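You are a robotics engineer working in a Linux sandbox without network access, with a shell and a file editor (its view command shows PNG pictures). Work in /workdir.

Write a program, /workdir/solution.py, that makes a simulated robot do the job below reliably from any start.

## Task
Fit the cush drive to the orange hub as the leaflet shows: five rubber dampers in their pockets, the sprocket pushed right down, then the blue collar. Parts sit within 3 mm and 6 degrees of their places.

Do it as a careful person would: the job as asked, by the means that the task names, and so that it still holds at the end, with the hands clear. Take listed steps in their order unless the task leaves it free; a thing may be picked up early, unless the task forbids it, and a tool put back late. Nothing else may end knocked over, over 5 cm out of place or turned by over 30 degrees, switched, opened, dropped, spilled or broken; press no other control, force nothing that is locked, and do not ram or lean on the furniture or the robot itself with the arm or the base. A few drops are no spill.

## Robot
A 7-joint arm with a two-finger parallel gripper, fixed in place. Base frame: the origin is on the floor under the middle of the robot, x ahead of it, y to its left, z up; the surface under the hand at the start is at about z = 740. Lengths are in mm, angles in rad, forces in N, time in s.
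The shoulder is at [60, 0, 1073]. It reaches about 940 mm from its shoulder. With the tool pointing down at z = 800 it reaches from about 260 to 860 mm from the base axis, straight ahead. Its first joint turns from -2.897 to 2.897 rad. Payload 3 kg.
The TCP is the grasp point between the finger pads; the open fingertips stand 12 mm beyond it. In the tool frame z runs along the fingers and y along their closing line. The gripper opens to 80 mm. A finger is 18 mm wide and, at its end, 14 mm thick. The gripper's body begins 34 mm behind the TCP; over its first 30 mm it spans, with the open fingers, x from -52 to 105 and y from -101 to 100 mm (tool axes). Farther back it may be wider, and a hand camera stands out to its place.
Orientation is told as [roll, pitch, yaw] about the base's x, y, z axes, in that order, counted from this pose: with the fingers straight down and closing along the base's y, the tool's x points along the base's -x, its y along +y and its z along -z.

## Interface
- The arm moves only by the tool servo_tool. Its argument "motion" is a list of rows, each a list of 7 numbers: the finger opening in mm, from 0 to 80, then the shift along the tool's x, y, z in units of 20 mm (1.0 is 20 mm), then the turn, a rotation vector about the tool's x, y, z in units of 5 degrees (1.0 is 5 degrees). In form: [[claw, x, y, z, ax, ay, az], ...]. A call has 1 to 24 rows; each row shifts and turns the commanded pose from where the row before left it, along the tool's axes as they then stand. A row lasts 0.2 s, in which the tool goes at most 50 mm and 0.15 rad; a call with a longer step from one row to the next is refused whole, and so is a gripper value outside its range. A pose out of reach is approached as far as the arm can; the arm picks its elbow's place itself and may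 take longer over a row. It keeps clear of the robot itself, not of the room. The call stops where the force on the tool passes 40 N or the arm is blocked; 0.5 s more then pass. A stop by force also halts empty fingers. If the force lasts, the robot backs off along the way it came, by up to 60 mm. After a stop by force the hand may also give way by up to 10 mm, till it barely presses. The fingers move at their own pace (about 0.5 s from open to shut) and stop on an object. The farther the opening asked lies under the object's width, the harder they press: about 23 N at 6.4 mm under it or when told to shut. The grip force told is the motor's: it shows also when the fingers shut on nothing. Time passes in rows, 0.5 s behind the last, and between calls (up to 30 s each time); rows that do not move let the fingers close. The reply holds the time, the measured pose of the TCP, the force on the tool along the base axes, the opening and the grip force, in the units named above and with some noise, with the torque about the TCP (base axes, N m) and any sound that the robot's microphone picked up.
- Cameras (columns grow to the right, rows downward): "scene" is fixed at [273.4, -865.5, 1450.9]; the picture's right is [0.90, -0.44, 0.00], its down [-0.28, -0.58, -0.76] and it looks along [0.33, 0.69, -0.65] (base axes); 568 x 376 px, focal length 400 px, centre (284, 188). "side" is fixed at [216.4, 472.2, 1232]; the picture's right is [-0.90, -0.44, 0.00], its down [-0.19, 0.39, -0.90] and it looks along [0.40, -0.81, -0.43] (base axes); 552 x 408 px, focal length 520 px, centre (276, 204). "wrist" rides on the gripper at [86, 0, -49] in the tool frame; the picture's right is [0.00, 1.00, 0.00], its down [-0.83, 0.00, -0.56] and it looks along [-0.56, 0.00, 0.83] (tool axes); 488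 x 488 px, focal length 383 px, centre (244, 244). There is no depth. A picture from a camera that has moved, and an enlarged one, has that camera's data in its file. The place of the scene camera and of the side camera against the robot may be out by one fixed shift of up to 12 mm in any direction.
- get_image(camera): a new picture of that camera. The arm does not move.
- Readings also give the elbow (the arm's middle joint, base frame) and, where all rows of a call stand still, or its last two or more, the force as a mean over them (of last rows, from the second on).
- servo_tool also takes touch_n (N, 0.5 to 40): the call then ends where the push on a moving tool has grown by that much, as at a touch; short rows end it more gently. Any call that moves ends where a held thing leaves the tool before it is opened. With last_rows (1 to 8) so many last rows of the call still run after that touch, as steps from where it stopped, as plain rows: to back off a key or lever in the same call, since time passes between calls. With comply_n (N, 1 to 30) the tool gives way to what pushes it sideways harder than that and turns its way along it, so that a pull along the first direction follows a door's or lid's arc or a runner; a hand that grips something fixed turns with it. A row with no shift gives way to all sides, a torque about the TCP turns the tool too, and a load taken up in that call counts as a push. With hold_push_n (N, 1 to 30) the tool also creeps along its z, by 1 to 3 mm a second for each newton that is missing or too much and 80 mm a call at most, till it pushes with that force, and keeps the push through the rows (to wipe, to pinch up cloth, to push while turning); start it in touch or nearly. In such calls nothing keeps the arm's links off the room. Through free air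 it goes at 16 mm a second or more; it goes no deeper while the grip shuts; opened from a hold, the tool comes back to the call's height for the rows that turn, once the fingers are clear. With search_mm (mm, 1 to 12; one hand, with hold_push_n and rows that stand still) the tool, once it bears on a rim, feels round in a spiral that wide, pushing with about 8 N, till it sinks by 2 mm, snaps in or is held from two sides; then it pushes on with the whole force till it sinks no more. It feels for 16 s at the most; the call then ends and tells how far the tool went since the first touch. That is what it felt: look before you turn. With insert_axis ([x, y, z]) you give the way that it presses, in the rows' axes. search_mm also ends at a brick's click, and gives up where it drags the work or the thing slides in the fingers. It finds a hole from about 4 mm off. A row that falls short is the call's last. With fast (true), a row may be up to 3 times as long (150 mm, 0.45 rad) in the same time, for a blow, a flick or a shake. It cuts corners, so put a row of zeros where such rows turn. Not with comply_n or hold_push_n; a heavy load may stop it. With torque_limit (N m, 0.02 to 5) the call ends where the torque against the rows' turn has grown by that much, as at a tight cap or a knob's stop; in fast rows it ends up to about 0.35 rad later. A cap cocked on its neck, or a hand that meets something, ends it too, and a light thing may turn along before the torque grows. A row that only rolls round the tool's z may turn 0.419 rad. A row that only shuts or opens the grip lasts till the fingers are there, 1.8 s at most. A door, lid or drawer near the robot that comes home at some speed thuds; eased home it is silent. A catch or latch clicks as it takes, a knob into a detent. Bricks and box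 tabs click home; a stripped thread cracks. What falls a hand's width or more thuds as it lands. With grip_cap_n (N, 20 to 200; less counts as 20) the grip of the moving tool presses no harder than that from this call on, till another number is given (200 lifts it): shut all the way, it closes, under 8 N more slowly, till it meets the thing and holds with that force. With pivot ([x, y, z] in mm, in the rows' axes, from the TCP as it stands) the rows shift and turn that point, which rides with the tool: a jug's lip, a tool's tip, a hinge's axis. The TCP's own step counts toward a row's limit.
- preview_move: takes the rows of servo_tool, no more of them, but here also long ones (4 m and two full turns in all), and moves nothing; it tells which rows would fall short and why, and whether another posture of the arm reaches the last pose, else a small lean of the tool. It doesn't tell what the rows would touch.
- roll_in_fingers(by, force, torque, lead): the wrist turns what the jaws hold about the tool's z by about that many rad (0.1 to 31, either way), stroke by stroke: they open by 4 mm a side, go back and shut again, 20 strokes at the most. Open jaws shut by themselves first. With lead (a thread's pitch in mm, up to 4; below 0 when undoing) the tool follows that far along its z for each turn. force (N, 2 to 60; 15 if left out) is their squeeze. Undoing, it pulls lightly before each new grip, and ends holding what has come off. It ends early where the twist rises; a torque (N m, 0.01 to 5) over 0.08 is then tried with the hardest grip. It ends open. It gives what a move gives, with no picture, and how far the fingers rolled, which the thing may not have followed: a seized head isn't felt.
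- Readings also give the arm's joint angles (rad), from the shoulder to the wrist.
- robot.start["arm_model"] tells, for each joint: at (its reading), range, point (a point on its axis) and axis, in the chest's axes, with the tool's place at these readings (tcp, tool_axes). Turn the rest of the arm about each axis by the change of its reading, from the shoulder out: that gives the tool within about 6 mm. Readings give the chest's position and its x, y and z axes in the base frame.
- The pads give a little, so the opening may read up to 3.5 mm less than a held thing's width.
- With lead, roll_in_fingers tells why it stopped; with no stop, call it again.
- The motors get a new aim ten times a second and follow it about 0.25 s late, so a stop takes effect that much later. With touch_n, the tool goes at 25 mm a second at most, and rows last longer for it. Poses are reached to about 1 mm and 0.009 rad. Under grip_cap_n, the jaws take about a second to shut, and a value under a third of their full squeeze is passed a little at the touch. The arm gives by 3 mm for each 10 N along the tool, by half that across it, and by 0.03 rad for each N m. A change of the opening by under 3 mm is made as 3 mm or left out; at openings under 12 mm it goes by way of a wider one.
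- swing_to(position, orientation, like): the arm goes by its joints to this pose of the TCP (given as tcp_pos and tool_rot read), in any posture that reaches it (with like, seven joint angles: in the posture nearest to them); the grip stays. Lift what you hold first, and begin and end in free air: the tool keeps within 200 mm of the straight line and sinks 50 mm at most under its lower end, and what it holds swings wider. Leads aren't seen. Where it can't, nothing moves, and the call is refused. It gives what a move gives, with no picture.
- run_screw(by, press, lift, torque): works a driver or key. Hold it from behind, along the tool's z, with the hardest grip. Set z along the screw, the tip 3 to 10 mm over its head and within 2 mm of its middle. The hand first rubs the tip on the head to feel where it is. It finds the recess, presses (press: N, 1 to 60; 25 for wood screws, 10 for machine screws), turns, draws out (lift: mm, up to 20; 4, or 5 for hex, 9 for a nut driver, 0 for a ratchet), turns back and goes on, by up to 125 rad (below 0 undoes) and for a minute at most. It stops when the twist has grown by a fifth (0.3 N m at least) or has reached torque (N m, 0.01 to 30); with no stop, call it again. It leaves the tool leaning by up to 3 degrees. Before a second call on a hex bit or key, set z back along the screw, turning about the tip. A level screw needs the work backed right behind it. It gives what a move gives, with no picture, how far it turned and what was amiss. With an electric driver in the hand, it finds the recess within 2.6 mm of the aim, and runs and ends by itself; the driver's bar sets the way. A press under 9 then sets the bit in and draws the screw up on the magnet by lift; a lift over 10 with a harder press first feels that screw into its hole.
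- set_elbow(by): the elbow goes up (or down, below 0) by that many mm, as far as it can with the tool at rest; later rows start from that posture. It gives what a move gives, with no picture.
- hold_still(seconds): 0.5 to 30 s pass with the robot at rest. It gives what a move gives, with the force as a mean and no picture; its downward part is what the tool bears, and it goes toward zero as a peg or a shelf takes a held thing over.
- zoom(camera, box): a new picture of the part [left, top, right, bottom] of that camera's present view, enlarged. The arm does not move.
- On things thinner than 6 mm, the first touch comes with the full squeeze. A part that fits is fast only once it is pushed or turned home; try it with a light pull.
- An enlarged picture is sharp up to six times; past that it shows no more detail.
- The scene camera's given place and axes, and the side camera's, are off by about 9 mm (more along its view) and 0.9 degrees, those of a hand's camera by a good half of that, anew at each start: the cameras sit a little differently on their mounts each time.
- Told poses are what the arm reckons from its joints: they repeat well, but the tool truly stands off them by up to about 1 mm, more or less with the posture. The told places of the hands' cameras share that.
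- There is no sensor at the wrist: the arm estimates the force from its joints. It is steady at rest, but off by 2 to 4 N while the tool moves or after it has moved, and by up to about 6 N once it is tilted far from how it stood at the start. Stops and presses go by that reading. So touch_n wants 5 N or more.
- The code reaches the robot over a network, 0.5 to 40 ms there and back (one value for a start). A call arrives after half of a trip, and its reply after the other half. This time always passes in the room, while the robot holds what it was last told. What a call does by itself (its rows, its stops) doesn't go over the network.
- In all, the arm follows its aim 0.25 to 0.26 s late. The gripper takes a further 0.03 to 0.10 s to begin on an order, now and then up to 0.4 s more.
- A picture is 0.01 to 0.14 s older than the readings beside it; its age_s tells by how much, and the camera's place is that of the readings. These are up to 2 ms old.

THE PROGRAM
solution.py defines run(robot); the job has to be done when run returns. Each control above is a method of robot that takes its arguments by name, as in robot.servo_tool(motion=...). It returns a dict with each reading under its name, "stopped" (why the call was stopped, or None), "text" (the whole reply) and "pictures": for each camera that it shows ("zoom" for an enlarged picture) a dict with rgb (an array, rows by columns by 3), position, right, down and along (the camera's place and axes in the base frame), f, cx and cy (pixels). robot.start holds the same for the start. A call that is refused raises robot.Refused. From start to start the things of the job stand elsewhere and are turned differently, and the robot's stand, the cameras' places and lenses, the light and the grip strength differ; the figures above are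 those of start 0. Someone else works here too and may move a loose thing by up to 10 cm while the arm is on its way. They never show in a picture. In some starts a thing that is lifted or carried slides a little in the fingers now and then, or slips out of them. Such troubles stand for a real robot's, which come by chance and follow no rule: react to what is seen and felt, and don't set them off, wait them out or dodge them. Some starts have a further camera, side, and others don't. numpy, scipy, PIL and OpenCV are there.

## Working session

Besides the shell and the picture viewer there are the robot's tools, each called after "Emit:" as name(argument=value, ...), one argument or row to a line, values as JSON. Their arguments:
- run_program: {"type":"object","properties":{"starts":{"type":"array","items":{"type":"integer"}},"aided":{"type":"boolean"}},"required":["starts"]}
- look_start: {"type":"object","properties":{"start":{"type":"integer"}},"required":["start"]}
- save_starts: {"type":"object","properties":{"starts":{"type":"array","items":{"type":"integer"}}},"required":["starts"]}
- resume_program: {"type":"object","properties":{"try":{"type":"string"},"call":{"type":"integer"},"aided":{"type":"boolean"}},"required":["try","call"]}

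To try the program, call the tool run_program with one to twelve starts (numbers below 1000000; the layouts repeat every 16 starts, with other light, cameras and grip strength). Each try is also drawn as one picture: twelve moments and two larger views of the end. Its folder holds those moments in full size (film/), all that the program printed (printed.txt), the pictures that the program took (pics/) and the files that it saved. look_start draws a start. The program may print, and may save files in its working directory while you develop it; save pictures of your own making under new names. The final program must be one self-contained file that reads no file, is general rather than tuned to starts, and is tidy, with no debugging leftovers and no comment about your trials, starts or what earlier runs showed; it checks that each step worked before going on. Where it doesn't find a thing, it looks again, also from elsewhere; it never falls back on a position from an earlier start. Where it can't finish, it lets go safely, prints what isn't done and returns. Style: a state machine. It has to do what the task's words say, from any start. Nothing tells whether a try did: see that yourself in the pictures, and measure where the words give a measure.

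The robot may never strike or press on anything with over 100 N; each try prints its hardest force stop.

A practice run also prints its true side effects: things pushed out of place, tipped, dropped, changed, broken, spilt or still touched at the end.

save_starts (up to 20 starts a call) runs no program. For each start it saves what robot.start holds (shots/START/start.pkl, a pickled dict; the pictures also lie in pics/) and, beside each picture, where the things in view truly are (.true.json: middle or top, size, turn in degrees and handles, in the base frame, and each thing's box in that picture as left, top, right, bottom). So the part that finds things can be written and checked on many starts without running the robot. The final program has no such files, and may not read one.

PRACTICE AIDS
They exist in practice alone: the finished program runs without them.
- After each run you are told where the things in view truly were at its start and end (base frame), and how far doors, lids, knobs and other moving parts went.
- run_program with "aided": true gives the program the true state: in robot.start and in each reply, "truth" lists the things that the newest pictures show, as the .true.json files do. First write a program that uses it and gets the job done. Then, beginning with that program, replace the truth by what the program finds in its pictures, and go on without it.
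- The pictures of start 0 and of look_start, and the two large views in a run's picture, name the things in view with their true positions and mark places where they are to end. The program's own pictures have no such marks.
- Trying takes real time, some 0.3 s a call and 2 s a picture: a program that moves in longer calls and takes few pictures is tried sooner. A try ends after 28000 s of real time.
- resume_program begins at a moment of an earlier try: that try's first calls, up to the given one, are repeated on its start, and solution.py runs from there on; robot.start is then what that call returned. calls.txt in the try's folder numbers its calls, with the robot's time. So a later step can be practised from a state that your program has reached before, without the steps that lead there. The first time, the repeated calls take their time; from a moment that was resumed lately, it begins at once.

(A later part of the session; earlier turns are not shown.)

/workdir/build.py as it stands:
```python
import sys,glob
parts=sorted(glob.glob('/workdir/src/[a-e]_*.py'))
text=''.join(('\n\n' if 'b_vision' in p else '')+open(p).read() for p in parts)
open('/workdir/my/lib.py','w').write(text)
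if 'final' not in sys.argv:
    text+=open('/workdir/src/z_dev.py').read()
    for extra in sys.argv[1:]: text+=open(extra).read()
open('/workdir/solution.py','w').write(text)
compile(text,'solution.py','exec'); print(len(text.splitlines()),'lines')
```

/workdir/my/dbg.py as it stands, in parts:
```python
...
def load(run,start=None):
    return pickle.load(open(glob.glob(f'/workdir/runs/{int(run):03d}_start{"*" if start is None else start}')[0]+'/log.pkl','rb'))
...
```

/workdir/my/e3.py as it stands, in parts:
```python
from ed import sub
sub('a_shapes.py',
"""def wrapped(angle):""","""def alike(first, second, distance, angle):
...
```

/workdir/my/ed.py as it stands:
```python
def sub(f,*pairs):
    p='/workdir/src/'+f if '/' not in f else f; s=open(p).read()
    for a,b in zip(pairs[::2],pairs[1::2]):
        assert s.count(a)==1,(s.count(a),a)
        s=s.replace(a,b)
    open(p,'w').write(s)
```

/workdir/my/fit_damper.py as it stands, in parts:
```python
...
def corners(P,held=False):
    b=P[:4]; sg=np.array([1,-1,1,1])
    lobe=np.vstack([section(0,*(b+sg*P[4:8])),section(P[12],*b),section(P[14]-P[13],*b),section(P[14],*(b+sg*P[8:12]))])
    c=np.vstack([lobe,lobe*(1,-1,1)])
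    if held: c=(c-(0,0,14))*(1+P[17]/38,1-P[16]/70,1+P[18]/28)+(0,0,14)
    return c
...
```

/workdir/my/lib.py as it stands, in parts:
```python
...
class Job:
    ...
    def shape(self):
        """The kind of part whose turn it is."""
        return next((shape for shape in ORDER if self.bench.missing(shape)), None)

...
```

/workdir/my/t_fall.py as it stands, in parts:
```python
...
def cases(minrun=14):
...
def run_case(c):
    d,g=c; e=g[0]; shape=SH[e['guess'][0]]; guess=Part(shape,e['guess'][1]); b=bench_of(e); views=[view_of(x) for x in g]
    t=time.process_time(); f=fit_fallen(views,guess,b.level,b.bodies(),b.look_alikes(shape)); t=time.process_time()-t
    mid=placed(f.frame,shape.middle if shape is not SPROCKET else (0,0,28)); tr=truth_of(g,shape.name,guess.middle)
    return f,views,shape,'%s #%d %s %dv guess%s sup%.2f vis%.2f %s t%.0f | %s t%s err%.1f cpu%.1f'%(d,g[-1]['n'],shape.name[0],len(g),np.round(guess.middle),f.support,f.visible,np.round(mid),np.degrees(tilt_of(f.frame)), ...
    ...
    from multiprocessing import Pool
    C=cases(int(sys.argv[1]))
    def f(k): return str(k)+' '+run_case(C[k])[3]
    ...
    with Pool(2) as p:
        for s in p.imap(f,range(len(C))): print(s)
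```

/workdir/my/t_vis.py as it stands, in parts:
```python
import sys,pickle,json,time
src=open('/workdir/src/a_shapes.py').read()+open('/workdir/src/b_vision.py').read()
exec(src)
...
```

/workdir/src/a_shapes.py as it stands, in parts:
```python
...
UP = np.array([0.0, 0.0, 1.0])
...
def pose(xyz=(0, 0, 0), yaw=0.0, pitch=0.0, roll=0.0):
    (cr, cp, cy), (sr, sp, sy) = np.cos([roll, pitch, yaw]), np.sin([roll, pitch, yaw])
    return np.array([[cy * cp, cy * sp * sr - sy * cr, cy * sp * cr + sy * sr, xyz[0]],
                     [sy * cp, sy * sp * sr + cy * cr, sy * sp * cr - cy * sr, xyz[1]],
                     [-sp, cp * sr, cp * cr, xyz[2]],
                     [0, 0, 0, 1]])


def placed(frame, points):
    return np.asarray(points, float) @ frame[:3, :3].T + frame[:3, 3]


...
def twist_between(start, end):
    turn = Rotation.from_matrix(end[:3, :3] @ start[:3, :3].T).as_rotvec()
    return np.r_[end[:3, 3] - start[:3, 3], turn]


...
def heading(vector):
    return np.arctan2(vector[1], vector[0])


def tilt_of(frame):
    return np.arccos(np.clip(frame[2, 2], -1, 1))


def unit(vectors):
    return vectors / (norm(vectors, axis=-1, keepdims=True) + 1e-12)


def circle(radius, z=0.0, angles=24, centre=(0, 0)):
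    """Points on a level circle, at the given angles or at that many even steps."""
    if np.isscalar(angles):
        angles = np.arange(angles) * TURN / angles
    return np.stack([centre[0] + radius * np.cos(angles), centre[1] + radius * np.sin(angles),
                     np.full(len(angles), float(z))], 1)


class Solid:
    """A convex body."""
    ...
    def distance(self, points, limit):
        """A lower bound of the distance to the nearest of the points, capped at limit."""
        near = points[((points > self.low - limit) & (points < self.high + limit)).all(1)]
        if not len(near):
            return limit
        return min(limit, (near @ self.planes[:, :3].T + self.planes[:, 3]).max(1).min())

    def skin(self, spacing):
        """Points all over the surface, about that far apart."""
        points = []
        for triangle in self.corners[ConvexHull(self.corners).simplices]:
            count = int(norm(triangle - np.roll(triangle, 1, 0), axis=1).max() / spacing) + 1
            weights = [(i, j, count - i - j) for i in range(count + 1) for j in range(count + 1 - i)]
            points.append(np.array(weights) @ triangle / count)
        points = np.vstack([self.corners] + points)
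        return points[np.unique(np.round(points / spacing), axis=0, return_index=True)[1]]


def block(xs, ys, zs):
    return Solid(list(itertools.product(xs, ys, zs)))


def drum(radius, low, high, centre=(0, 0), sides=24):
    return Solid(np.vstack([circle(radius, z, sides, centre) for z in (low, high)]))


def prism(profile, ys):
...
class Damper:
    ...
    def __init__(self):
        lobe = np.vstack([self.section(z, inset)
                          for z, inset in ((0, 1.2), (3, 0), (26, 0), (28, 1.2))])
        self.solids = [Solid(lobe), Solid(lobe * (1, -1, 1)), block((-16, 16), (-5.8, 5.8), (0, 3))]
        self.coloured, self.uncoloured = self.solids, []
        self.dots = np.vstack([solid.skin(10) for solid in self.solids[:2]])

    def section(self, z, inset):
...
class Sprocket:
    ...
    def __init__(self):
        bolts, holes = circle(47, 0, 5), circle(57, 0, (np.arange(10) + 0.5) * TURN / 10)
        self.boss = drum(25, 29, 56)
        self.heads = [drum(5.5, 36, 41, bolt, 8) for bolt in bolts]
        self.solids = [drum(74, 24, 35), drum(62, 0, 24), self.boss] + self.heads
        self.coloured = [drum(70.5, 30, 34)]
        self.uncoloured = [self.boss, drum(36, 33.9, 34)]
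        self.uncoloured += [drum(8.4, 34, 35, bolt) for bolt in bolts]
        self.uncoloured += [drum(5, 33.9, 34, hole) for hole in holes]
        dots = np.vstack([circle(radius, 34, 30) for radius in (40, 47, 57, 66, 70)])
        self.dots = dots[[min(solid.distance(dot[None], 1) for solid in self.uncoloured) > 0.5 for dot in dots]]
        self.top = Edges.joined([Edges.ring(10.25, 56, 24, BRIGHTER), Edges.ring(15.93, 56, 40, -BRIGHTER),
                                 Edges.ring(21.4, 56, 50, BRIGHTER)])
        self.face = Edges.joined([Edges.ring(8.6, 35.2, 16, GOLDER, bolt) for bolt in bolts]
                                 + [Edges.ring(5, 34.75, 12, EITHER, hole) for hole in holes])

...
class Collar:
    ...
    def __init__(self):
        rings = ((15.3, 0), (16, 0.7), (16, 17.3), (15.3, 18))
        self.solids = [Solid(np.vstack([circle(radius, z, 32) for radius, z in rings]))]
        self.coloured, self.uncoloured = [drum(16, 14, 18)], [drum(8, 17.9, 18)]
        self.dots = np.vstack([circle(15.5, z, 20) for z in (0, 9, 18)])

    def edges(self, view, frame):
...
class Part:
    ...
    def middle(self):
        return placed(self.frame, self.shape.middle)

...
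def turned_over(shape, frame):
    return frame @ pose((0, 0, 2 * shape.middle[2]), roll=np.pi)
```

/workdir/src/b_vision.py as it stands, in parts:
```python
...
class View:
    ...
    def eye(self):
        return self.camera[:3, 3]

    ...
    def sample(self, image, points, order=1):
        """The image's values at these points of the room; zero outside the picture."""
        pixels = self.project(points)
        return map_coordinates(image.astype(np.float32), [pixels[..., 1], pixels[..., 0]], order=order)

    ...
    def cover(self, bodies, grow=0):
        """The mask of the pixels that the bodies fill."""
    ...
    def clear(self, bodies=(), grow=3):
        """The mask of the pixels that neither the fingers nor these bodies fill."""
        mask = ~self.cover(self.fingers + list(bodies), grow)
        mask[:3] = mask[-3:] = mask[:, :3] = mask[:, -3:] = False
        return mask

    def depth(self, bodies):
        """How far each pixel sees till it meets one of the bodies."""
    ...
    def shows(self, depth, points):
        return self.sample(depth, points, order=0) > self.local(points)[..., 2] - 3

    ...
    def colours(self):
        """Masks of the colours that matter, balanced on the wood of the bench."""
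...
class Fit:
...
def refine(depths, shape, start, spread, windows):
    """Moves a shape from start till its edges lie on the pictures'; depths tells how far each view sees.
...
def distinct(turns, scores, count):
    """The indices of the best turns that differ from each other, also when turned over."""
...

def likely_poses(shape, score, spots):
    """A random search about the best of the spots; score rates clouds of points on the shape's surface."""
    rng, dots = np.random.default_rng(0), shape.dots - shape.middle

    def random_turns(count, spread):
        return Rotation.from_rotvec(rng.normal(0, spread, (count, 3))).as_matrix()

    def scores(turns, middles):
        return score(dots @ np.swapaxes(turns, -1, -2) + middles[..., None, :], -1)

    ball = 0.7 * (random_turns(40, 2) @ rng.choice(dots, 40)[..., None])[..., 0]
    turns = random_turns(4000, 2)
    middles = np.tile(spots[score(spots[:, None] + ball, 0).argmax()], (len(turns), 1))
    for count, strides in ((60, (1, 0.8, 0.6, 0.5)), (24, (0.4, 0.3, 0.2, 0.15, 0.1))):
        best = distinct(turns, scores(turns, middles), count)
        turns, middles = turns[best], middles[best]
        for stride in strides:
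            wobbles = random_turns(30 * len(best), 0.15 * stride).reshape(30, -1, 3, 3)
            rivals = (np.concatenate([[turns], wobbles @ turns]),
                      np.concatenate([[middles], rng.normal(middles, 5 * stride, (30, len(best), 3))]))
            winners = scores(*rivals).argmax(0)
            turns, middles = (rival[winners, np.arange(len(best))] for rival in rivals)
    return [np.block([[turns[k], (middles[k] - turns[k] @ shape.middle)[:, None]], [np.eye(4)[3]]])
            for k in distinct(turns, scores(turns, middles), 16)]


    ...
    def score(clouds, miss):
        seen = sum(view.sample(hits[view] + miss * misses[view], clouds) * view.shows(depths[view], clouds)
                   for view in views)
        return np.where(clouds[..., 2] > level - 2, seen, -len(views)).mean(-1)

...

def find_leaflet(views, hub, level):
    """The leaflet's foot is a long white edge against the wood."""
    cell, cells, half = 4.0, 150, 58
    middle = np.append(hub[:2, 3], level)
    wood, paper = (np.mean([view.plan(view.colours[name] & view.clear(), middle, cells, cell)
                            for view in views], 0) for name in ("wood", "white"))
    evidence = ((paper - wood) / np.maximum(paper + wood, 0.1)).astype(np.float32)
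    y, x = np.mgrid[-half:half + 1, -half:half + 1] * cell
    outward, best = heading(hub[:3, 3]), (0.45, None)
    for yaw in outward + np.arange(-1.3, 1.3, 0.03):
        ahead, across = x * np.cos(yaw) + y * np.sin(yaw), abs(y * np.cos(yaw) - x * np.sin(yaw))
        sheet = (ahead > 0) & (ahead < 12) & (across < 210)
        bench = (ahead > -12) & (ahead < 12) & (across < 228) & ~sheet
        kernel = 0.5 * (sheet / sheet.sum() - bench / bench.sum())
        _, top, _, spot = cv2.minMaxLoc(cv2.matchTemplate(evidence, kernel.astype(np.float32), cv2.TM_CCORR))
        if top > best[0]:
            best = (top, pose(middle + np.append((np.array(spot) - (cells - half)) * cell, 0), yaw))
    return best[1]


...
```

View /workdir/my/a.png

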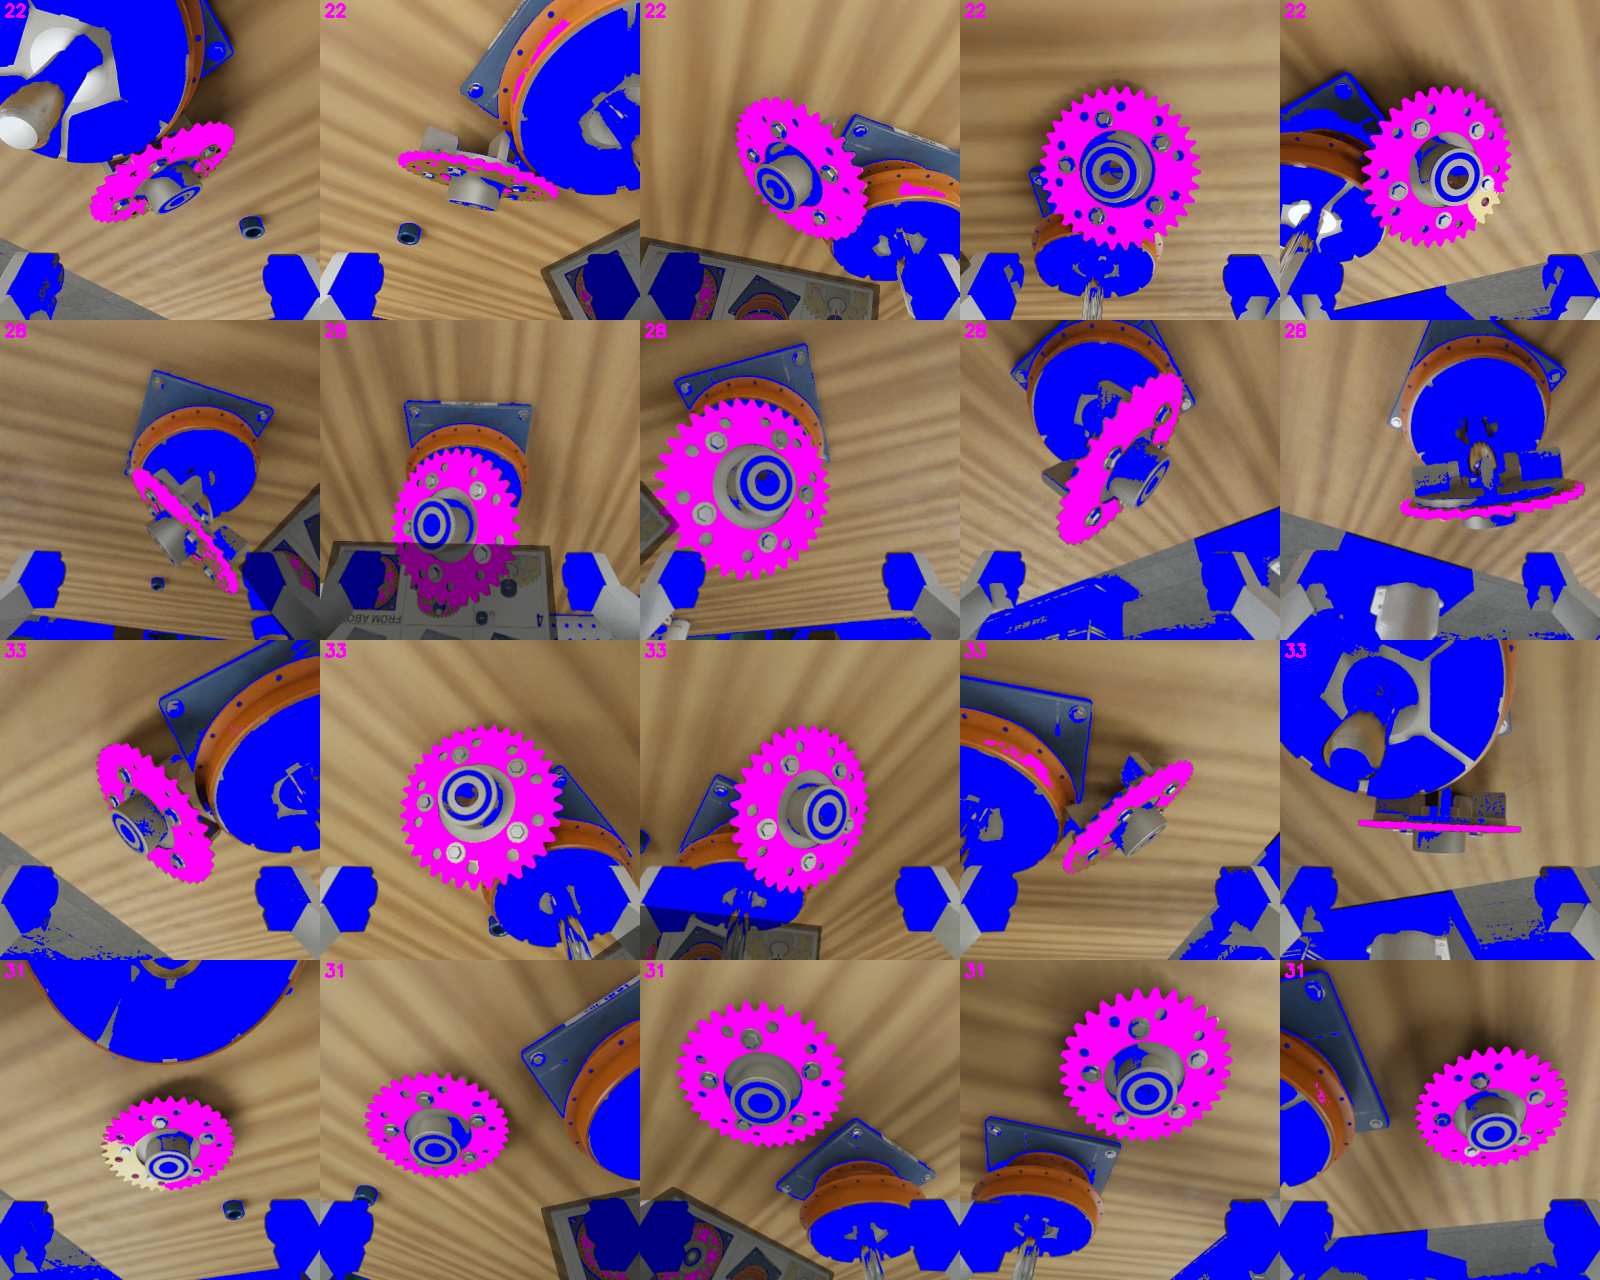

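```bash
cd /workdir/my; cat > t1.py <<'E'
from t_fall import *
C=cases(13)
good={}
for k in (3,13,6,42): good[k]=run_case(C[k])[0].frame
pickle.dump(good,open('good.pkl','wb'))
orig=lib.likely_poses
def spy(shape,score,spots):
    out=orig(shape,score,spots)
    print('  true score %.2f'%score(placed(T,shape.dots),-1))
    print('  ',' '.join('%.2f(%.0f,%.0f)'%(score(placed(f,shape.dots),-1),norm(placed(f,shape.middle)-placed(T,shape.middle)),min(np.degrees(norm(twist_between(g,T)[3:])) for g in (f,turned_over(shape,f)))) for f in out))
    return out
lib.likely_poses=spy
for k,j in ((2,3),(14,13),(16,13),(11,6),(43,42),(44,42)):
    T=good[j]; print(run_case(C[k])[3])
E
OMP_NUM_THREADS=1 python3 t1.py
```

```text
  true score 2.46
   2.82(9,103) 2.79(5,91) 2.70(6,85) 2.67(9,119) 2.66(9,74) 2.66(4,92) 2.60(6,68) 2.59(6,40) 2.59(6,42) 2.49(8,103) 2.41(7,156) 2.40(9,148) 2.39(4,170) 2.38(5,159) 2.26(11,49) 2.14(9,134)
014_start1 #65 d 5v guess[579. 254. 753.] sup0.36 vis0.72 [580. 254. 753.] t105 | [579.0, 254.0, 754.0] t0 err1.2 cpu11.5
  true score 2.42
   3.06(6,120) 3.02(8,158) 3.01(5,173) 2.98(14,91) 2.98(15,55) 2.96(9,55) 2.96(8,51) 2.94(5,73) 2.88(12,147) 2.87(7,140) 2.86(4,104) 2.85(4,66) 2.84(9,111) 2.83(12,94) 2.82(9,132) 2.82(15,19)
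014_start3 #77 d 5v guess[ 567. -248.  838.] sup0.29 vis0.71 [ 646. -163.  840.] t64 | [645.0, -162.0, 838.0] t0 err2.2 cpu10.8
  true score 3.07
   3.30(4,69) 3.28(3,89) 3.22(4,104) 3.19(7,132) 3.18(5,90) 3.12(2,129) 3.12(6,113) 3.11(5,108) 3.11(8,108) 3.10(7,44) 3.09(6,86) 3.06(6,99) 3.03(4,48) 3.00(4,152) 2.99(5,107) 2.96(4,120)
014_start3 #129 d 5v guess[ 561. -154.  838.] sup0.27 vis0.86 [ 645. -162.  835.] t26 | [645.0, -162.0, 838.0] t0 err3.2 cpu11.6
  true score 2.40
   2.70(9,161) 2.64(12,18) 2.63(11,129) 2.62(15,56) 2.57(9,158) 2.54(14,141) 2.51(8,64) 2.45(9,71) 2.43(10,116) 2.42(12,54) 2.41(6,135) 2.36(11,38) 2.32(11,117) 2.32(12,87) 2.30(15,85) 2.26(15,88)
014_start2 #311 d 5v guess[570. 451. 838.] sup0.38 vis0.55 [588. 456. 837.] t36 | [590.0, 453.0, 841.0] t144 err4.9 cpu11.2
  true score 2.29
   3.22(9,140) 3.12(12,93) 3.07(9,117) 3.07(8,155) 3.03(9,136) 3.01(13,117) 2.98(12,119) 2.96(5,166) 2.96(7,43) 2.96(8,152) 2.95(7,108) 2.92(9,36) 2.90(7,88) 2.89(7,111) 2.88(10,152) 2.87(11,89)
017_start21 #120 d 5v guess[488. 344. 838.] sup0.40 vis0.66 [571. 388. 834.] t59 | [544.0, 341.0, 818.0] t0 err56.7 cpu11.6
  true score 2.23
   3.05(15,134) 2.91(14,136) 2.85(18,142) 2.77(12,142) 2.76(19,130) 2.75(16,149) 2.74(8,33) 2.72(16,65) 2.71(20,117) 2.70(14,122) 2.70(20,123) 2.69(17,95) 2.64(9,166) 2.60(16,113) 2.60(10,99) 2.55(18,121)
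017_start21 #165 d 5v guess[475. 404. 838.] sup0.29 vis0.69 [569. 392. 835.] t14 | [408.0, 461.0, 754.0] t0 err192.5 cpu11.5
```

```bash
cd /workdir/my; cat > p.py <<'E'
from ed import sub
sub('a_shapes.py',
"""        return points[np.unique(np.round(points / spacing), axis=0, return_index=True)[1]]
""",
"""        return points[np.unique(np.round(points / spacing), axis=0, return_index=True)[1]]

    def scatter(self, count):
        \"\"\"Points spread evenly by area over the surface, and the way out at each.\"\"\"
        hull = ConvexHull(self.corners)
        triangles = self.corners[hull.simplices]
        areas = np.cumsum(norm(np.cross(*np.diff(triangles, axis=1).swapaxes(0, 1)), axis=1))
        which = np.searchsorted(areas, (np.arange(count) + 0.5) / count * areas[-1])
        weights = np.random.default_rng(0).dirichlet((1, 1, 1), count)
        return (weights[:, None] @ triangles[which])[:, 0], hull.equations[which, :3]
""",
"""        self.dots = np.vstack([solid.skin(10) for solid in self.solids[:2]])
""",
"""        self.dots, self.normals = Solid(np.vstack([lobe, lobe * (1, -1, 1)])).scatter(240)
""",
"""        dots = np.vstack([circle(radius, 34, 30) for radius in (40, 47, 57, 66, 70)])
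        self.dots = dots[[min(solid.distance(dot[None], 1) for solid in self.uncoloured) > 0.5 for dot in dots]]
""",
"""        dots = np.vstack([circle(radius, 34, radius) for radius in (40, 47, 56, 63, 70)])
        self.dots = dots[[min(solid.distance(dot[None], 1) for solid in self.uncoloured) > 0.5 for dot in dots]]
        self.normals = np.tile(UP, (len(self.dots), 1))
""",
"""        self.dots = np.vstack([circle(15.5, z, 20) for z in (0, 9, 18)])
""",
"""        self.dots, self.normals = self.solids[0].scatter(120)
""")
s=open('/workdir/src/b_vision.py').read()
a=s.index('def likely_poses'); b=s.index('def find_leaflet')
new='''def likely_poses(shape, spots, evidence, level):
    """A random search about the best of the spots for poses that fill the most evidence.

    evidence gives, for each view, how much points of the room look like the part (from -1 to 1).
    """
    rng, dots = np.random.default_rng(0), shape.dots - shape.middle

    def random_turns(count, spread):
        return Rotation.from_rotvec(rng.normal(0, spread, (count, 3))).as_matrix()

    def scores(turns, middles):
        clouds, total = dots @ np.swapaxes(turns, -1, -2) + middles[..., None, :], 0
        for view, rate in evidence.items():
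            facing = (unit(view.eye - middles)[..., None, :] @ turns)[..., 0, :] @ shape.normals.T
            total += np.maximum(facing, 0) * rate(clouds)
        return np.where(clouds[..., 2] > level - 2, total, -len(evidence)).mean(-1)

    ball = 0.7 * (random_turns(40, 2) @ rng.choice(dots, 40)[..., None])[..., 0]
    hits = sum(np.maximum(rate(spots[:, None] + ball), 0).mean(1) for rate in evidence.values())
    turns = random_turns(4000, 2)
    middles = np.tile(spots[hits.argmax()], (len(turns), 1))
    for count, strides in ((60, (1, 0.8, 0.6, 0.5)), (24, (0.4, 0.3, 0.2, 0.15, 0.1))):
        best = distinct(turns, scores(turns, middles), count)
        turns, middles = turns[best], middles[best]
        for stride in strides:
            wobbles = random_turns(30 * len(best), 0.15 * stride).reshape(30, -1, 3, 3)
            rivals = (np.concatenate([[turns], wobbles @ turns]),
                      np.concatenate([[middles], rng.normal(middles, 5 * stride, (30, len(best), 3))]))
            winners = scores(*rivals).argmax(0)
            turns, middles = (rival[winners, np.arange(len(best))] for rival in rivals)
    return [np.block([[turns[k], (middles[k] - turns[k] @ shape.middle)[:, None]], [np.eye(4)[3]]])
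            for k in distinct(turns, scores(turns, middles), 16)]


def fit_fallen(views, guess, level, bodies, look_alikes):
    """A part that lies any way up near the guess: it fills its colour, and lies on its edges, in all views."""
    shape = guess.shape
    depths = {view: view.depth(bodies) * view.clear() for view in views}

    def evidence(view):
        colour = view.colours[shape.colour]
        image = 1.0 * (colour & ~view.cover(look_alikes, 2)) - ~(colour | view.colours["dark"])
        return lambda points: view.sample(image, points, order=0) * view.shows(depths[view], points)

    def refined(frames, windows):
        fits = [refine(depths, shape, frame, (4, 4, 4, 0.15, 0.15, 0.15), windows) for frame in frames]
        return sorted(fits, key=lambda fit: -fit.support * min(fit.visible, 0.4))

    steps = np.arange(-84, 85, 7)
    spots = np.array(list(itertools.product(steps, steps, range(9, 190, 7)))) + np.append(guess.middle[:2], level)
    starts = [turned_over(shape, start) if start[:3, 2] @ guess.frame[:3, 2] < 0 else start
              for start in likely_poses(shape, spots, {view: evidence(view) for view in views}, level)]
    depths = {view: depth * ~view.cover(look_alikes, 1) for view, depth in depths.items()}
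    return refined([fit.frame for fit in refined(starts, (8, 6, 4))[:4]], (6, 4, 3, 2, 2))[0]


'''
open('/workdir/src/b_vision.py','w').write(s[:a]+new+s[b:])
E
python3 p.py; cd ..; python3 build.py; cd my; OMP_NUM_THREADS=1 python3 t_fall.py 13
```

```text
1894 lines
0 013_start12 #262 d 5v guess[507. 320. 754.] sup0.92 vis1.00 [505. 318. 758.] t90 | [505.0, 318.0, 759.0] t90 err0.9 cpu14.6
1 013_start8 #193 d 5v guess[560. 341. 754.] sup0.85 vis0.80 [560. 341. 754.] t0 | [560.0, 341.0, 754.0] t0 err0.3 cpu16.0
2 014_start1 #65 d 5v guess[579. 254. 753.] sup0.78 vis0.73 [579. 254. 753.] t0 | [579.0, 254.0, 754.0] t0 err0.7 cpu14.8
3 014_start1 #88 d 5v guess[580. 255. 753.] sup0.79 vis0.74 [579. 254. 753.] t1 | [579.0, 254.0, 754.0] t0 err0.8 cpu14.4
4 014_start1 #260 d 5v guess[467. 412. 761.] sup0.91 vis1.00 [474. 405. 758.] t90 | [474.0, 405.0, 759.0] t90 err0.8 cpu6.2
5 014_start1 #361 d 5v guess[595. 300. 753.] sup0.92 vis1.00 [598. 299. 758.] t90 | [598.0, 299.0, 759.0] t90 err1.1 cpu6.2
6 014_start2 #196 d 5v guess[567. 452. 838.] sup0.35 vis0.54 [587. 457. 835.] t35 | [590.0, 453.0, 841.0] t144 err7.6 cpu5.9
7 014_start2 #227 d 5v guess[ 80. 371. 754.] sup0.14 vis1.00 [117. 285. 767.] t10 | [517.0, 438.0, 818.0] t0 err431.1 cpu4.9
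8 014_start2 #246 d 5v guess[ 571. -125.  754.] sup0.17 vis1.00 [518. -96. 765.] t41 | [579.0, 376.0, 818.0] t0 err479.1 cpu4.3
9 014_start2 #265 d 5v guess[654. 217. 754.] sup0.13 vis0.39 [555. 209. 862.] t22 | [579.0, 376.0, 818.0] t0 err174.5 cpu4.6
10 014_start2 #288 d 3v guess[312. 172. 754.] sup0.18 vis1.00 [277. 176. 756.] t62 | [526.0, 384.0, 818.0] t0 err330.5 cpu2.8
11 014_start2 #311 d 5v guess[570. 451. 838.] sup0.45 vis0.36 [571. 463. 821.] t36 | [590.0, 453.0, 841.0] t144 err29.1 cpu4.7
12 014_start2 #363 d 5v guess[334. 511. 762.] sup0.92 vis1.00 [325. 516. 759.] t90 | [325.0, 516.0, 759.0] t90 err0.6 cpu3.7
13 014_start3 #58 d 5v guess[ 635. -166.  838.] sup0.86 vis0.90 [ 646. -162.  838.] t0 | [645.0, -162.0, 838.0] t0 err0.7 cpu5.1
14 014_start3 #77 d 5v guess[ 567. -248.  838.] sup0.82 vis0.71 [ 646. -162.  838.] t0 | [645.0, -162.0, 838.0] t0 err0.7 cpu5.3
15 014_start3 #107 d 5v guess[ 228. -529.  754.] sup0.15 vis1.00 [ 189. -434.  763.] t9 | [497.0, -75.0, 754.0] t0 err472.7 cpu5.2
16 014_start3 #129 d 5v guess[ 561. -154.  838.] sup0.83 vis0.86 [ 645. -162.  838.] t0 | [645.0, -162.0, 838.0] t0 err0.6 cpu5.6
17 014_start3 #243 d 5v guess[ 560. -135.  754.] sup0.92 vis0.56 [ 555. -163.  846.] t0 | [576.0, -156.0, 818.0] t0 err35.1 cpu5.9
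18 014_start4 #168 d 5v guess[ 446. -197.  754.] sup0.94 vis0.96 [ 446. -197.  759.] t90 | [446.0, -197.0, 759.0] t90 err0.5 cpu4.7
19 014_start4 #309 d 5v guess[ 353. -500.  762.] sup0.94 vis1.00 [ 347. -503.  759.] t90 | [347.0, -503.0, 759.0] t90 err0.2 cpu4.3
20 014_start4 #343 d 5v guess[ 349. -505.  754.] sup0.93 vis1.00 [ 347. -503.  759.] t90 | [347.0, -503.0, 759.0] t90 err0.1 cpu4.8
21 014_start4 #383 d 5v guess[ 350. -505.  754.] sup0.93 vis1.00 [ 347. -503.  759.] t90 | [347.0, -503.0, 759.0] t90 err0.3 cpu5.3
22 017_start16 #281 s 5v guess[ 562. -367.  774.] sup0.93 vis1.00 [ 564. -372.  792.] t37 | [564.0, -372.0, 792.0] t36 err0.3 cpu6.0
23 017_start16 #344 s 5v guess[ 561. -374.  774.] sup0.13 vis0.80 [ 549. -351.  802.] t63 | [564.0, -372.0, 792.0] t36 err27.4 cpu4.8
24 017_start16 #406 s 5v guess[ 561. -374.  774.] sup0.14 vis0.76 [ 553. -351.  801.] t65 | [564.0, -372.0, 792.0] t36 err24.7 cpu5.6
25 017_start17 #259 d 5v guess[620. 182. 839.] sup0.46 vis0.33 [599. 192. 822.] t39 | [576.0, 194.0, 818.0] t0 err23.2 cpu5.4
26 017_start17 #280 d 5v guess[536. 155. 839.] sup0.42 vis0.49 [548. 143. 828.] t50 | [576.0, 194.0, 818.0] t0 err59.2 cpu5.0
27 017_start17 #302 d 5v guess[776. 150. 755.] sup0.97 vis0.69 [796. 150. 755.] t0 | [795.0, 151.0, 754.0] t0 err1.1 cpu4.0
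28 017_start17 #476 s 5v guess[541. 164. 859.] sup0.15 vis0.98 [552. 161. 861.] t34 | [573.0, 136.0, 888.0] t55 err42.7 cpu4.4
29 017_start17 #540 s 5v guess[541. 164. 859.] sup0.91 vis0.88 [573. 136. 889.] t55 | [573.0, 136.0, 888.0] t55 err0.8 cpu4.2
30 017_start17 #603 s 5v guess[541. 164. 859.] sup0.14 vis0.97 [557. 166. 865.] t42 | [573.0, 136.0, 888.0] t55 err41.1 cpu4.4
31 017_start18 #279 s 5v guess[619. 274. 774.] sup0.11 vis1.00 [639. 267. 759.] t18 | [648.0, 234.0, 768.0] t0 err35.4 cpu4.1
32 017_start19 #138 d 5v guess[603. 200. 762.] sup0.96 vis1.00 [607. 191. 759.] t90 | [607.0, 192.0, 759.0] t90 err0.7 cpu4.0
33 017_start19 #308 s 5v guess[ 471. -199.  775.] sup0.13 vis0.97 [ 446. -192.  751.] t11 | [463.0, -197.0, 795.0] t45 err47.1 cpu5.3
34 017_start19 #372 s 5v guess[ 468. -203.  775.] sup0.12 vis0.97 [ 443. -191.  753.] t10 | [463.0, -197.0, 795.0] t45 err47.0 cpu4.1
35 017_start19 #428 s 5v guess[ 469. -202.  775.] sup0.11 vis0.96 [ 441. -190.  742.] t9 | [463.0, -197.0, 795.0] t45 err57.8 cpu5.4
36 017_start20 #60 d 5v guess[ 535. -197.  838.] sup0.36 vis0.53 [ 570. -154.  816.] t57 | [461.0, -99.0, 754.0] t0 err137.4 cpu4.3
37 017_start20 #80 d 5v guess[ 615. -172.  838.] sup0.42 vis0.46 [ 550. -221.  813.] t11 | [692.0, -189.0, 754.0] t0 err157.3 cpu6.4
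38 017_start20 #106 d 5v guess[ 610. -241.  838.] sup0.39 vis0.67 [ 550. -215.  827.] t46 | [692.0, -189.0, 754.0] t0 err161.5 cpu8.3
39 017_start20 #271 d 5v guess[ 620. -172.  838.] sup0.26 vis0.40 [ 614. -163.  823.] t50 | [575.0, -156.0, 818.0] t0 err39.8 cpu7.7
40 017_start20 #342 d 5v guess[ 618. -171.  838.] sup0.36 vis0.34 [ 606. -167.  822.] t94 | [575.0, -156.0, 818.0] t0 err32.9 cpu8.7
41 017_start20 #407 d 5v guess[ 617. -172.  838.] sup0.47 vis0.31 [ 605. -151.  815.] t70 | [575.0, -156.0, 818.0] t0 err30.4 cpu7.3
42 017_start21 #101 d 5v guess[560. 395. 838.] sup0.71 vis0.72 [571. 392. 832.] t33 | [570.0, 393.0, 832.0] t33 err1.9 cpu11.8
43 017_start21 #120 d 5v guess[488. 344. 838.] sup0.84 vis0.66 [571. 392. 832.] t33 | [544.0, 341.0, 818.0] t0 err59.2 cpu11.7
44 017_start21 #165 d 5v guess[475. 404. 838.] sup0.80 vis0.61 [571. 392. 832.] t32 | [408.0, 461.0, 754.0] t0 err193.7 cpu13.8
45 017_start21 #216 d 5v guess[569. 386. 838.] sup0.77 vis0.71 [571. 392. 832.] t33 | [570.0, 393.0, 832.0] t33 err1.9 cpu7.3
46 017_start21 #235 d 5v guess[475. 395. 838.] sup0.83 vis0.63 [571. 392. 832.] t32 | [544.0, 341.0, 818.0] t0 err59.0 cpu8.1
47 017_start21 #271 d 5v guess[362. 553. 762.] sup0.93 vis1.00 [358. 555. 759.] t90 | [356.0, 555.0, 759.0] t90 err2.0 cpu12.0
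48 017_start21 #347 d 5v guess[596. 247. 754.] sup0.92 vis0.93 [595. 247. 759.] t90 | [594.0, 248.0, 759.0] t90 err1.7 cpu11.2
```

```bash
cd /workdir/my; cat > p.py <<'E'
from ed import sub
sub('b_vision.py',
"""    rng, dots = np.random.default_rng(0), shape.dots - shape.middle
""",
"""    rng, dots = np.random.default_rng(0), shape.dots - shape.middle
    size = norm(dots, axis=1).max()
""",
"""    turns = random_turns(4000, 2)
    middles = np.tile(spots[hits.argmax()], (len(turns), 1))
    for count, strides in ((60, (1, 0.8, 0.6, 0.5)), (24, (0.4, 0.3, 0.2, 0.15, 0.1))):
""",
"""    core = spots[(hits >= 0.7 * hits.max()) & (norm(spots - spots[hits.argmax()], axis=1) < 1.3 * size)]
    turns = random_turns(4000, 2)
    middles = np.tile(core.mean(0), (len(turns), 1))
    for count, strides in ((60, (1, 1, 0.8, 0.6, 0.5)), (24, (0.4, 0.3, 0.2, 0.15, 0.1))):
""",
"rng.normal(middles, 5 * stride, (30, len(best), 3))","rng.normal(middles, size * stride / 7, (30, len(best), 3))")
E
python3 p.py; cd ..; python3 build.py; cd my; sed -i 's/C=cases(int(sys.argv\[1\]))/C=cases(int(sys.argv[1])); K=[int(a) for a in sys.argv[2:]] or range(len(C))/; s/p.imap(f,range(len(C)))/p.imap(f,K)/' t_fall.py; OMP_NUM_THREADS=1 python3 t_fall.py 13 2 6 11 14 16 17 22 23 24 28 29 30 31 33 34 35 42 43 44 45 46
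```

```text
1896 lines
2 014_start1 #65 d 5v guess[579. 254. 753.] sup0.79 vis0.73 [579. 254. 753.] t0 | [579.0, 254.0, 754.0] t0 err0.7 cpu15.0
6 014_start2 #196 d 5v guess[567. 452. 838.] sup0.33 vis0.53 [587. 458. 834.] t36 | [590.0, 453.0, 841.0] t144 err9.1 cpu15.1
11 014_start2 #311 d 5v guess[570. 451. 838.] sup0.74 vis0.63 [591. 453. 841.] t37 | [590.0, 453.0, 841.0] t144 err0.9 cpu15.0
14 014_start3 #77 d 5v guess[ 567. -248.  838.] sup0.80 vis0.70 [ 646. -162.  838.] t0 | [645.0, -162.0, 838.0] t0 err0.7 cpu15.5
16 014_start3 #129 d 5v guess[ 561. -154.  838.] sup0.83 vis0.86 [ 645. -162.  838.] t0 | [645.0, -162.0, 838.0] t0 err0.6 cpu9.7
17 014_start3 #243 d 5v guess[ 560. -135.  754.] sup0.92 vis0.56 [ 555. -163.  846.] t0 | [576.0, -156.0, 818.0] t0 err35.1 cpu16.2
22 017_start16 #281 s 5v guess[ 562. -367.  774.] sup0.93 vis1.00 [ 564. -372.  792.] t37 | [564.0, -372.0, 792.0] t36 err0.3 cpu8.3
23 017_start16 #344 s 5v guess[ 561. -374.  774.] sup0.98 vis1.00 [ 564. -372.  792.] t37 | [564.0, -372.0, 792.0] t36 err0.1 cpu8.5
24 017_start16 #406 s 5v guess[ 561. -374.  774.] sup0.98 vis1.00 [ 564. -372.  792.] t37 | [564.0, -372.0, 792.0] t36 err0.5 cpu13.7
28 017_start17 #476 s 5v guess[541. 164. 859.] sup0.15 vis0.94 [564. 161. 873.] t50 | [573.0, 136.0, 888.0] t55 err30.5 cpu14.8
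29 017_start17 #540 s 5v guess[541. 164. 859.] sup0.19 vis0.85 [573. 143. 861.] t63 | [573.0, 136.0, 888.0] t55 err28.2 cpu11.1
30 017_start17 #603 s 5v guess[541. 164. 859.] sup0.16 vis0.98 [589. 151. 878.] t76 | [573.0, 136.0, 888.0] t55 err24.2 cpu16.0
31 017_start18 #279 s 5v guess[619. 274. 774.] sup0.91 vis1.00 [648. 234. 768.] t0 | [648.0, 234.0, 768.0] t0 err0.6 cpu10.7
33 017_start19 #308 s 5v guess[ 471. -199.  775.] sup0.93 vis1.00 [ 463. -197.  795.] t45 | [463.0, -197.0, 795.0] t45 err0.6 cpu11.5
34 017_start19 #372 s 5v guess[ 468. -203.  775.] sup0.94 vis1.00 [ 462. -197.  795.] t45 | [463.0, -197.0, 795.0] t45 err0.8 cpu16.7
35 017_start19 #428 s 5v guess[ 469. -202.  775.] sup0.93 vis1.00 [ 462. -197.  795.] t45 | [463.0, -197.0, 795.0] t45 err0.6 cpu10.8
42 017_start21 #101 d 5v guess[560. 395. 838.] sup0.72 vis0.72 [571. 392. 832.] t33 | [570.0, 393.0, 832.0] t33 err1.9 cpu15.6
43 017_start21 #120 d 5v guess[488. 344. 838.] sup0.84 vis0.66 [571. 392. 832.] t33 | [544.0, 341.0, 818.0] t0 err59.3 cpu10.6
44 017_start21 #165 d 5v guess[475. 404. 838.] sup0.34 vis0.47 [568. 394. 824.] t17 | [408.0, 461.0, 754.0] t0 err187.3 cpu10.8
45 017_start21 #216 d 5v guess[569. 386. 838.] sup0.77 vis0.71 [571. 392. 832.] t33 | [570.0, 393.0, 832.0] t33 err1.9 cpu15.9
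46 017_start21 #235 d 5v guess[475. 395. 838.] sup0.32 vis0.56 [571. 393. 832.] t5 | [544.0, 341.0, 818.0] t0 err59.7 cpu15.5
```

```bash
cd /workdir/my; cat > t1.py <<'E'
from t_fall import *
C=cases(13)
orig=lib.likely_poses
def sc(shape,ev,f):
    return [round(float((np.maximum(shape.normals@f[:3,:3].T@unit(v.eye-placed(f,shape.middle)),0)*r(placed(f,shape.dots))).mean()),2) for v,r in ev.items()]
def spy(shape,spots,ev,level):
    out=orig(shape,spots,ev,level)
    if T is not None: print('  true',sc(shape,ev,T),round(sum(sc(shape,ev,T)),2))
    for f in out[:4]: print('   ',np.round(placed(f,shape.middle)),'tilt %.0f'%np.degrees(tilt_of(f)),'dir %.0f'%np.degrees(heading(f[:3,2])),sc(shape,ev,f),round(sum(sc(shape,ev,f)),2))
    return out
lib.likely_poses=spy
good=pickle.load(open('good.pkl','rb'))
T=pose((573,136,888))@pose(yaw=np.radians(-60))@pose(pitch=np.radians(55))@pose((0,0,-28))
print(run_case(C[28])[3])
for k,j in ((6,6),(44,42),(46,42)):
    T=good[j]; print(run_case(C[k])[3])
E
OMP_NUM_THREADS=1 python3 t1.py
```

```text
  true [0.0, 0.0, 0.24, -0.37, -0.15] -0.28
    [600. 179. 876.] tilt 103 dir -113 [0.0, 0.02, 0.16, 0.01, 0.0] 0.19
    [590. 151. 886.] tilt 108 dir -134 [0.0, 0.02, 0.16, 0.0, 0.0] 0.18
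    [592. 185. 910.] tilt 130 dir -97 [0.0, 0.0, 0.1, 0.0, 0.0] 0.1
    [569. 189. 905.] tilt 130 dir -90 [0.0, 0.0, 0.07, -0.0, 0.0] 0.07
017_start17 #476 s 5v guess[541. 164. 859.] sup0.15 vis0.94 [564. 161. 873.] t50 | [573.0, 136.0, 888.0] t55 err30.5 cpu14.2
  true [0.05, 0.21, 0.18, 0.13, 0.16] 0.73
    [577. 460. 824.] tilt 26 dir 152 [0.14, 0.21, 0.17, 0.17, 0.17] 0.86
    [585. 459. 835.] tilt 38 dir 113 [0.09, 0.24, 0.2, 0.15, 0.18] 0.86
    [575. 461. 827.] tilt 47 dir -106 [0.11, 0.22, 0.17, 0.15, 0.18] 0.83
    [576. 457. 829.] tilt 136 dir -44 [0.14, 0.25, 0.16, 0.14, 0.13] 0.82
014_start2 #196 d 5v guess[567. 452. 838.] sup0.33 vis0.53 [587. 458. 834.] t36 | [590.0, 453.0, 841.0] t144 err9.1 cpu8.3
  true [0.22, 0.07, 0.24, 0.27, 0.16] 0.96
    [570. 393. 831.] tilt 148 dir 179 [0.22, 0.11, 0.26, 0.27, 0.18] 1.04
    [571. 397. 825.] tilt 150 dir -71 [0.24, 0.1, 0.21, 0.23, 0.22] 1.0
    [570. 393. 830.] tilt 105 dir -162 [0.21, 0.11, 0.23, 0.27, 0.19] 1.01
    [567. 393. 827.] tilt 58 dir -149 [0.23, 0.09, 0.25, 0.24, 0.19] 1.0
017_start21 #165 d 5v guess[475. 404. 838.] sup0.34 vis0.47 [568. 394. 824.] t17 | [408.0, 461.0, 754.0] t0 err187.3 cpu7.6
  true [0.22, 0.07, 0.23, 0.27, 0.17] 0.96
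    [571. 393. 828.] tilt 130 dir -9 [0.22, 0.1, 0.24, 0.27, 0.22] 1.05
    [569. 396. 827.] tilt 152 dir -166 [0.25, 0.09, 0.22, 0.24, 0.22] 1.02
    [571. 395. 826.] tilt 18 dir -176 [0.22, 0.1, 0.22, 0.26, 0.2] 1.0
    [569. 394. 831.] tilt 170 dir -152 [0.25, 0.11, 0.21, 0.24, 0.18] 0.99
017_start21 #235 d 5v guess[475. 395. 838.] sup0.32 vis0.56 [571. 393. 832.] t5 | [544.0, 341.0, 818.0] t0 err59.7 cpu8.0
```

```bash
cd /workdir/my; cat > p.py <<'E'
from ed import sub
sub('b_vision.py',
"def likely_poses(shape, spots, evidence, level):","def likely_poses(shape, spots, evidence, level, rng):",
"""    rng, dots = np.random.default_rng(0), shape.dots - shape.middle
""",
"""    dots = shape.dots - shape.middle
""",
"""    ball = 0.7 * (random_turns(40, 2) @ rng.choice(dots, 40)[..., None])[..., 0]
    hits = sum(np.maximum(rate(spots[:, None] + ball), 0).mean(1) for rate in evidence.values())
""",
"""    ball = (random_turns(80, 2) @ rng.choice(dots, 80)[..., None])[..., 0]
    hits = sum(np.maximum(rate(spots[:, None] + ball), 0).mean(1) / norm(spots - view.eye, axis=1) ** 2
               for view, rate in evidence.items())
""",
"(hits >= 0.7 * hits.max())","(hits >= 0.8 * hits.max())",
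"""    def refined(frames, windows):
        fits = [refine(depths, shape, frame, (4, 4, 4, 0.15, 0.15, 0.15), windows) for frame in frames]
""",
"""    def refined(frames, windows):
        fits = [refine(free, shape, frame, (4, 4, 4, 0.15, 0.15, 0.15), windows) for frame in frames]
""",
"""    depths = {view: view.depth(bodies) * view.clear() for view in views}

    def evidence""",
"""    depths = {view: view.depth(bodies) * view.clear() for view in views}
    free = {view: depth * ~view.cover(look_alikes, 1) for view, depth in depths.items()}

    def evidence""",
"""    starts = [turned_over(shape, start) if start[:3, 2] @ guess.frame[:3, 2] < 0 else start
              for start in likely_poses(shape, spots, {view: evidence(view) for view in views}, level)]
    depths = {view: depth * ~view.cover(look_alikes, 1) for view, depth in depths.items()}
    return refined([fit.frame for fit in refined(starts, (8, 6, 4))[:4]], (6, 4, 3, 2, 2))[0]
""",
"""    rates, rng = {view: evidence(view) for view in views}, np.random.default_rng(0)
    for _ in range(3):
        starts = [turned_over(shape, start) if start[:3, 2] @ guess.frame[:3, 2] < 0 else start
                  for start in likely_poses(shape, spots, rates, level, rng)]
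        fit = refined([fit.frame for fit in refined(starts, (8, 6, 4))[:4]], (6, 4, 3, 2, 2))[0]
        if fit.support > 0.6 and fit.visible > 0.15:
            return fit
    return Fit(guess.frame)
""")
E
python3 p.py; cd ..; python3 build.py; cd my;  OMP_NUM_THREADS=1 python3 t_fall.py 13 0 2 6 11 14 16 17 22 23 24 28 29 30 31 33 34 35 42 43 44 45 46 41 26
```

```text
1902 lines
0 013_start12 #262 d 5v guess[507. 320. 754.] sup0.85 vis1.00 [505. 318. 758.] t90 | [505.0, 318.0, 759.0] t90 err0.9 cpu12.1
2 014_start1 #65 d 5v guess[579. 254. 753.] sup0.00 vis0.00 [579. 254. 753.] t0 | [579.0, 254.0, 754.0] t0 err0.7 cpu46.8
6 014_start2 #196 d 5v guess[567. 452. 838.] sup0.75 vis0.60 [591. 453. 841.] t36 | [590.0, 453.0, 841.0] t144 err0.8 cpu8.7
11 014_start2 #311 d 5v guess[570. 451. 838.] sup0.73 vis0.59 [591. 453. 841.] t36 | [590.0, 453.0, 841.0] t144 err0.9 cpu9.7
14 014_start3 #77 d 5v guess[ 567. -248.  838.] sup0.81 vis0.71 [ 646. -162.  838.] t0 | [645.0, -162.0, 838.0] t0 err0.7 cpu13.4
16 014_start3 #129 d 5v guess[ 561. -154.  838.] sup0.83 vis0.86 [ 645. -162.  838.] t0 | [645.0, -162.0, 838.0] t0 err0.5 cpu11.5
17 014_start3 #243 d 5v guess[ 560. -135.  754.] sup0.92 vis0.56 [ 555. -163.  846.] t0 | [576.0, -156.0, 818.0] t0 err35.1 cpu15.0
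22 017_start16 #281 s 5v guess[ 562. -367.  774.] sup0.93 vis1.00 [ 564. -372.  792.] t37 | [564.0, -372.0, 792.0] t36 err0.3 cpu12.3
23 017_start16 #344 s 5v guess[ 561. -374.  774.] sup0.98 vis1.00 [ 564. -372.  792.] t37 | [564.0, -372.0, 792.0] t36 err0.1 cpu14.8
24 017_start16 #406 s 5v guess[ 561. -374.  774.] sup0.98 vis1.00 [ 564. -372.  792.] t37 | [564.0, -372.0, 792.0] t36 err0.5 cpu15.6
28 017_start17 #476 s 5v guess[541. 164. 859.] sup0.91 vis0.88 [573. 136. 889.] t55 | [573.0, 136.0, 888.0] t55 err0.8 cpu13.4
29 017_start17 #540 s 5v guess[541. 164. 859.] sup0.91 vis0.88 [573. 136. 889.] t55 | [573.0, 136.0, 888.0] t55 err0.8 cpu14.9
30 017_start17 #603 s 5v guess[541. 164. 859.] sup0.90 vis0.88 [573. 136. 889.] t55 | [573.0, 136.0, 888.0] t55 err0.9 cpu13.3
31 017_start18 #279 s 5v guess[619. 274. 774.] sup0.91 vis1.00 [648. 234. 768.] t0 | [648.0, 234.0, 768.0] t0 err0.6 cpu9.8
33 017_start19 #308 s 5v guess[ 471. -199.  775.] sup0.93 vis1.00 [ 463. -197.  795.] t45 | [463.0, -197.0, 795.0] t45 err0.6 cpu18.9
34 017_start19 #372 s 5v guess[ 468. -203.  775.] sup0.94 vis1.00 [ 462. -197.  795.] t45 | [463.0, -197.0, 795.0] t45 err0.8 cpu11.0
35 017_start19 #428 s 5v guess[ 469. -202.  775.] sup0.93 vis1.00 [ 462. -197.  795.] t45 | [463.0, -197.0, 795.0] t45 err0.6 cpu9.6
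42 017_start21 #101 d 5v guess[560. 395. 838.] sup0.71 vis0.72 [571. 392. 832.] t33 | [570.0, 393.0, 832.0] t33 err1.9 cpu18.1
43 017_start21 #120 d 5v guess[488. 344. 838.] sup0.84 vis0.66 [571. 392. 832.] t33 | [544.0, 341.0, 818.0] t0 err59.3 cpu11.9
44 017_start21 #165 d 5v guess[475. 404. 838.] sup0.80 vis0.61 [571. 392. 832.] t32 | [408.0, 461.0, 754.0] t0 err193.7 cpu18.9
45 017_start21 #216 d 5v guess[569. 386. 838.] sup0.78 vis0.71 [571. 392. 832.] t33 | [570.0, 393.0, 832.0] t33 err1.9 cpu13.2
46 017_start21 #235 d 5v guess[475. 395. 838.] sup0.83 vis0.63 [571. 392. 832.] t32 | [544.0, 341.0, 818.0] t0 err59.1 cpu15.5
41 017_start20 #407 d 5v guess[ 617. -172.  838.] sup0.00 vis0.00 [ 617. -172.  838.] t0 | [575.0, -156.0, 818.0] t0 err49.1 cpu36.9
26 017_start17 #280 d 5v guess[536. 155. 839.] sup0.00 vis0.00 [536. 155. 839.] t0 | [576.0, 194.0, 818.0] t0 err59.3 cpu47.6
```

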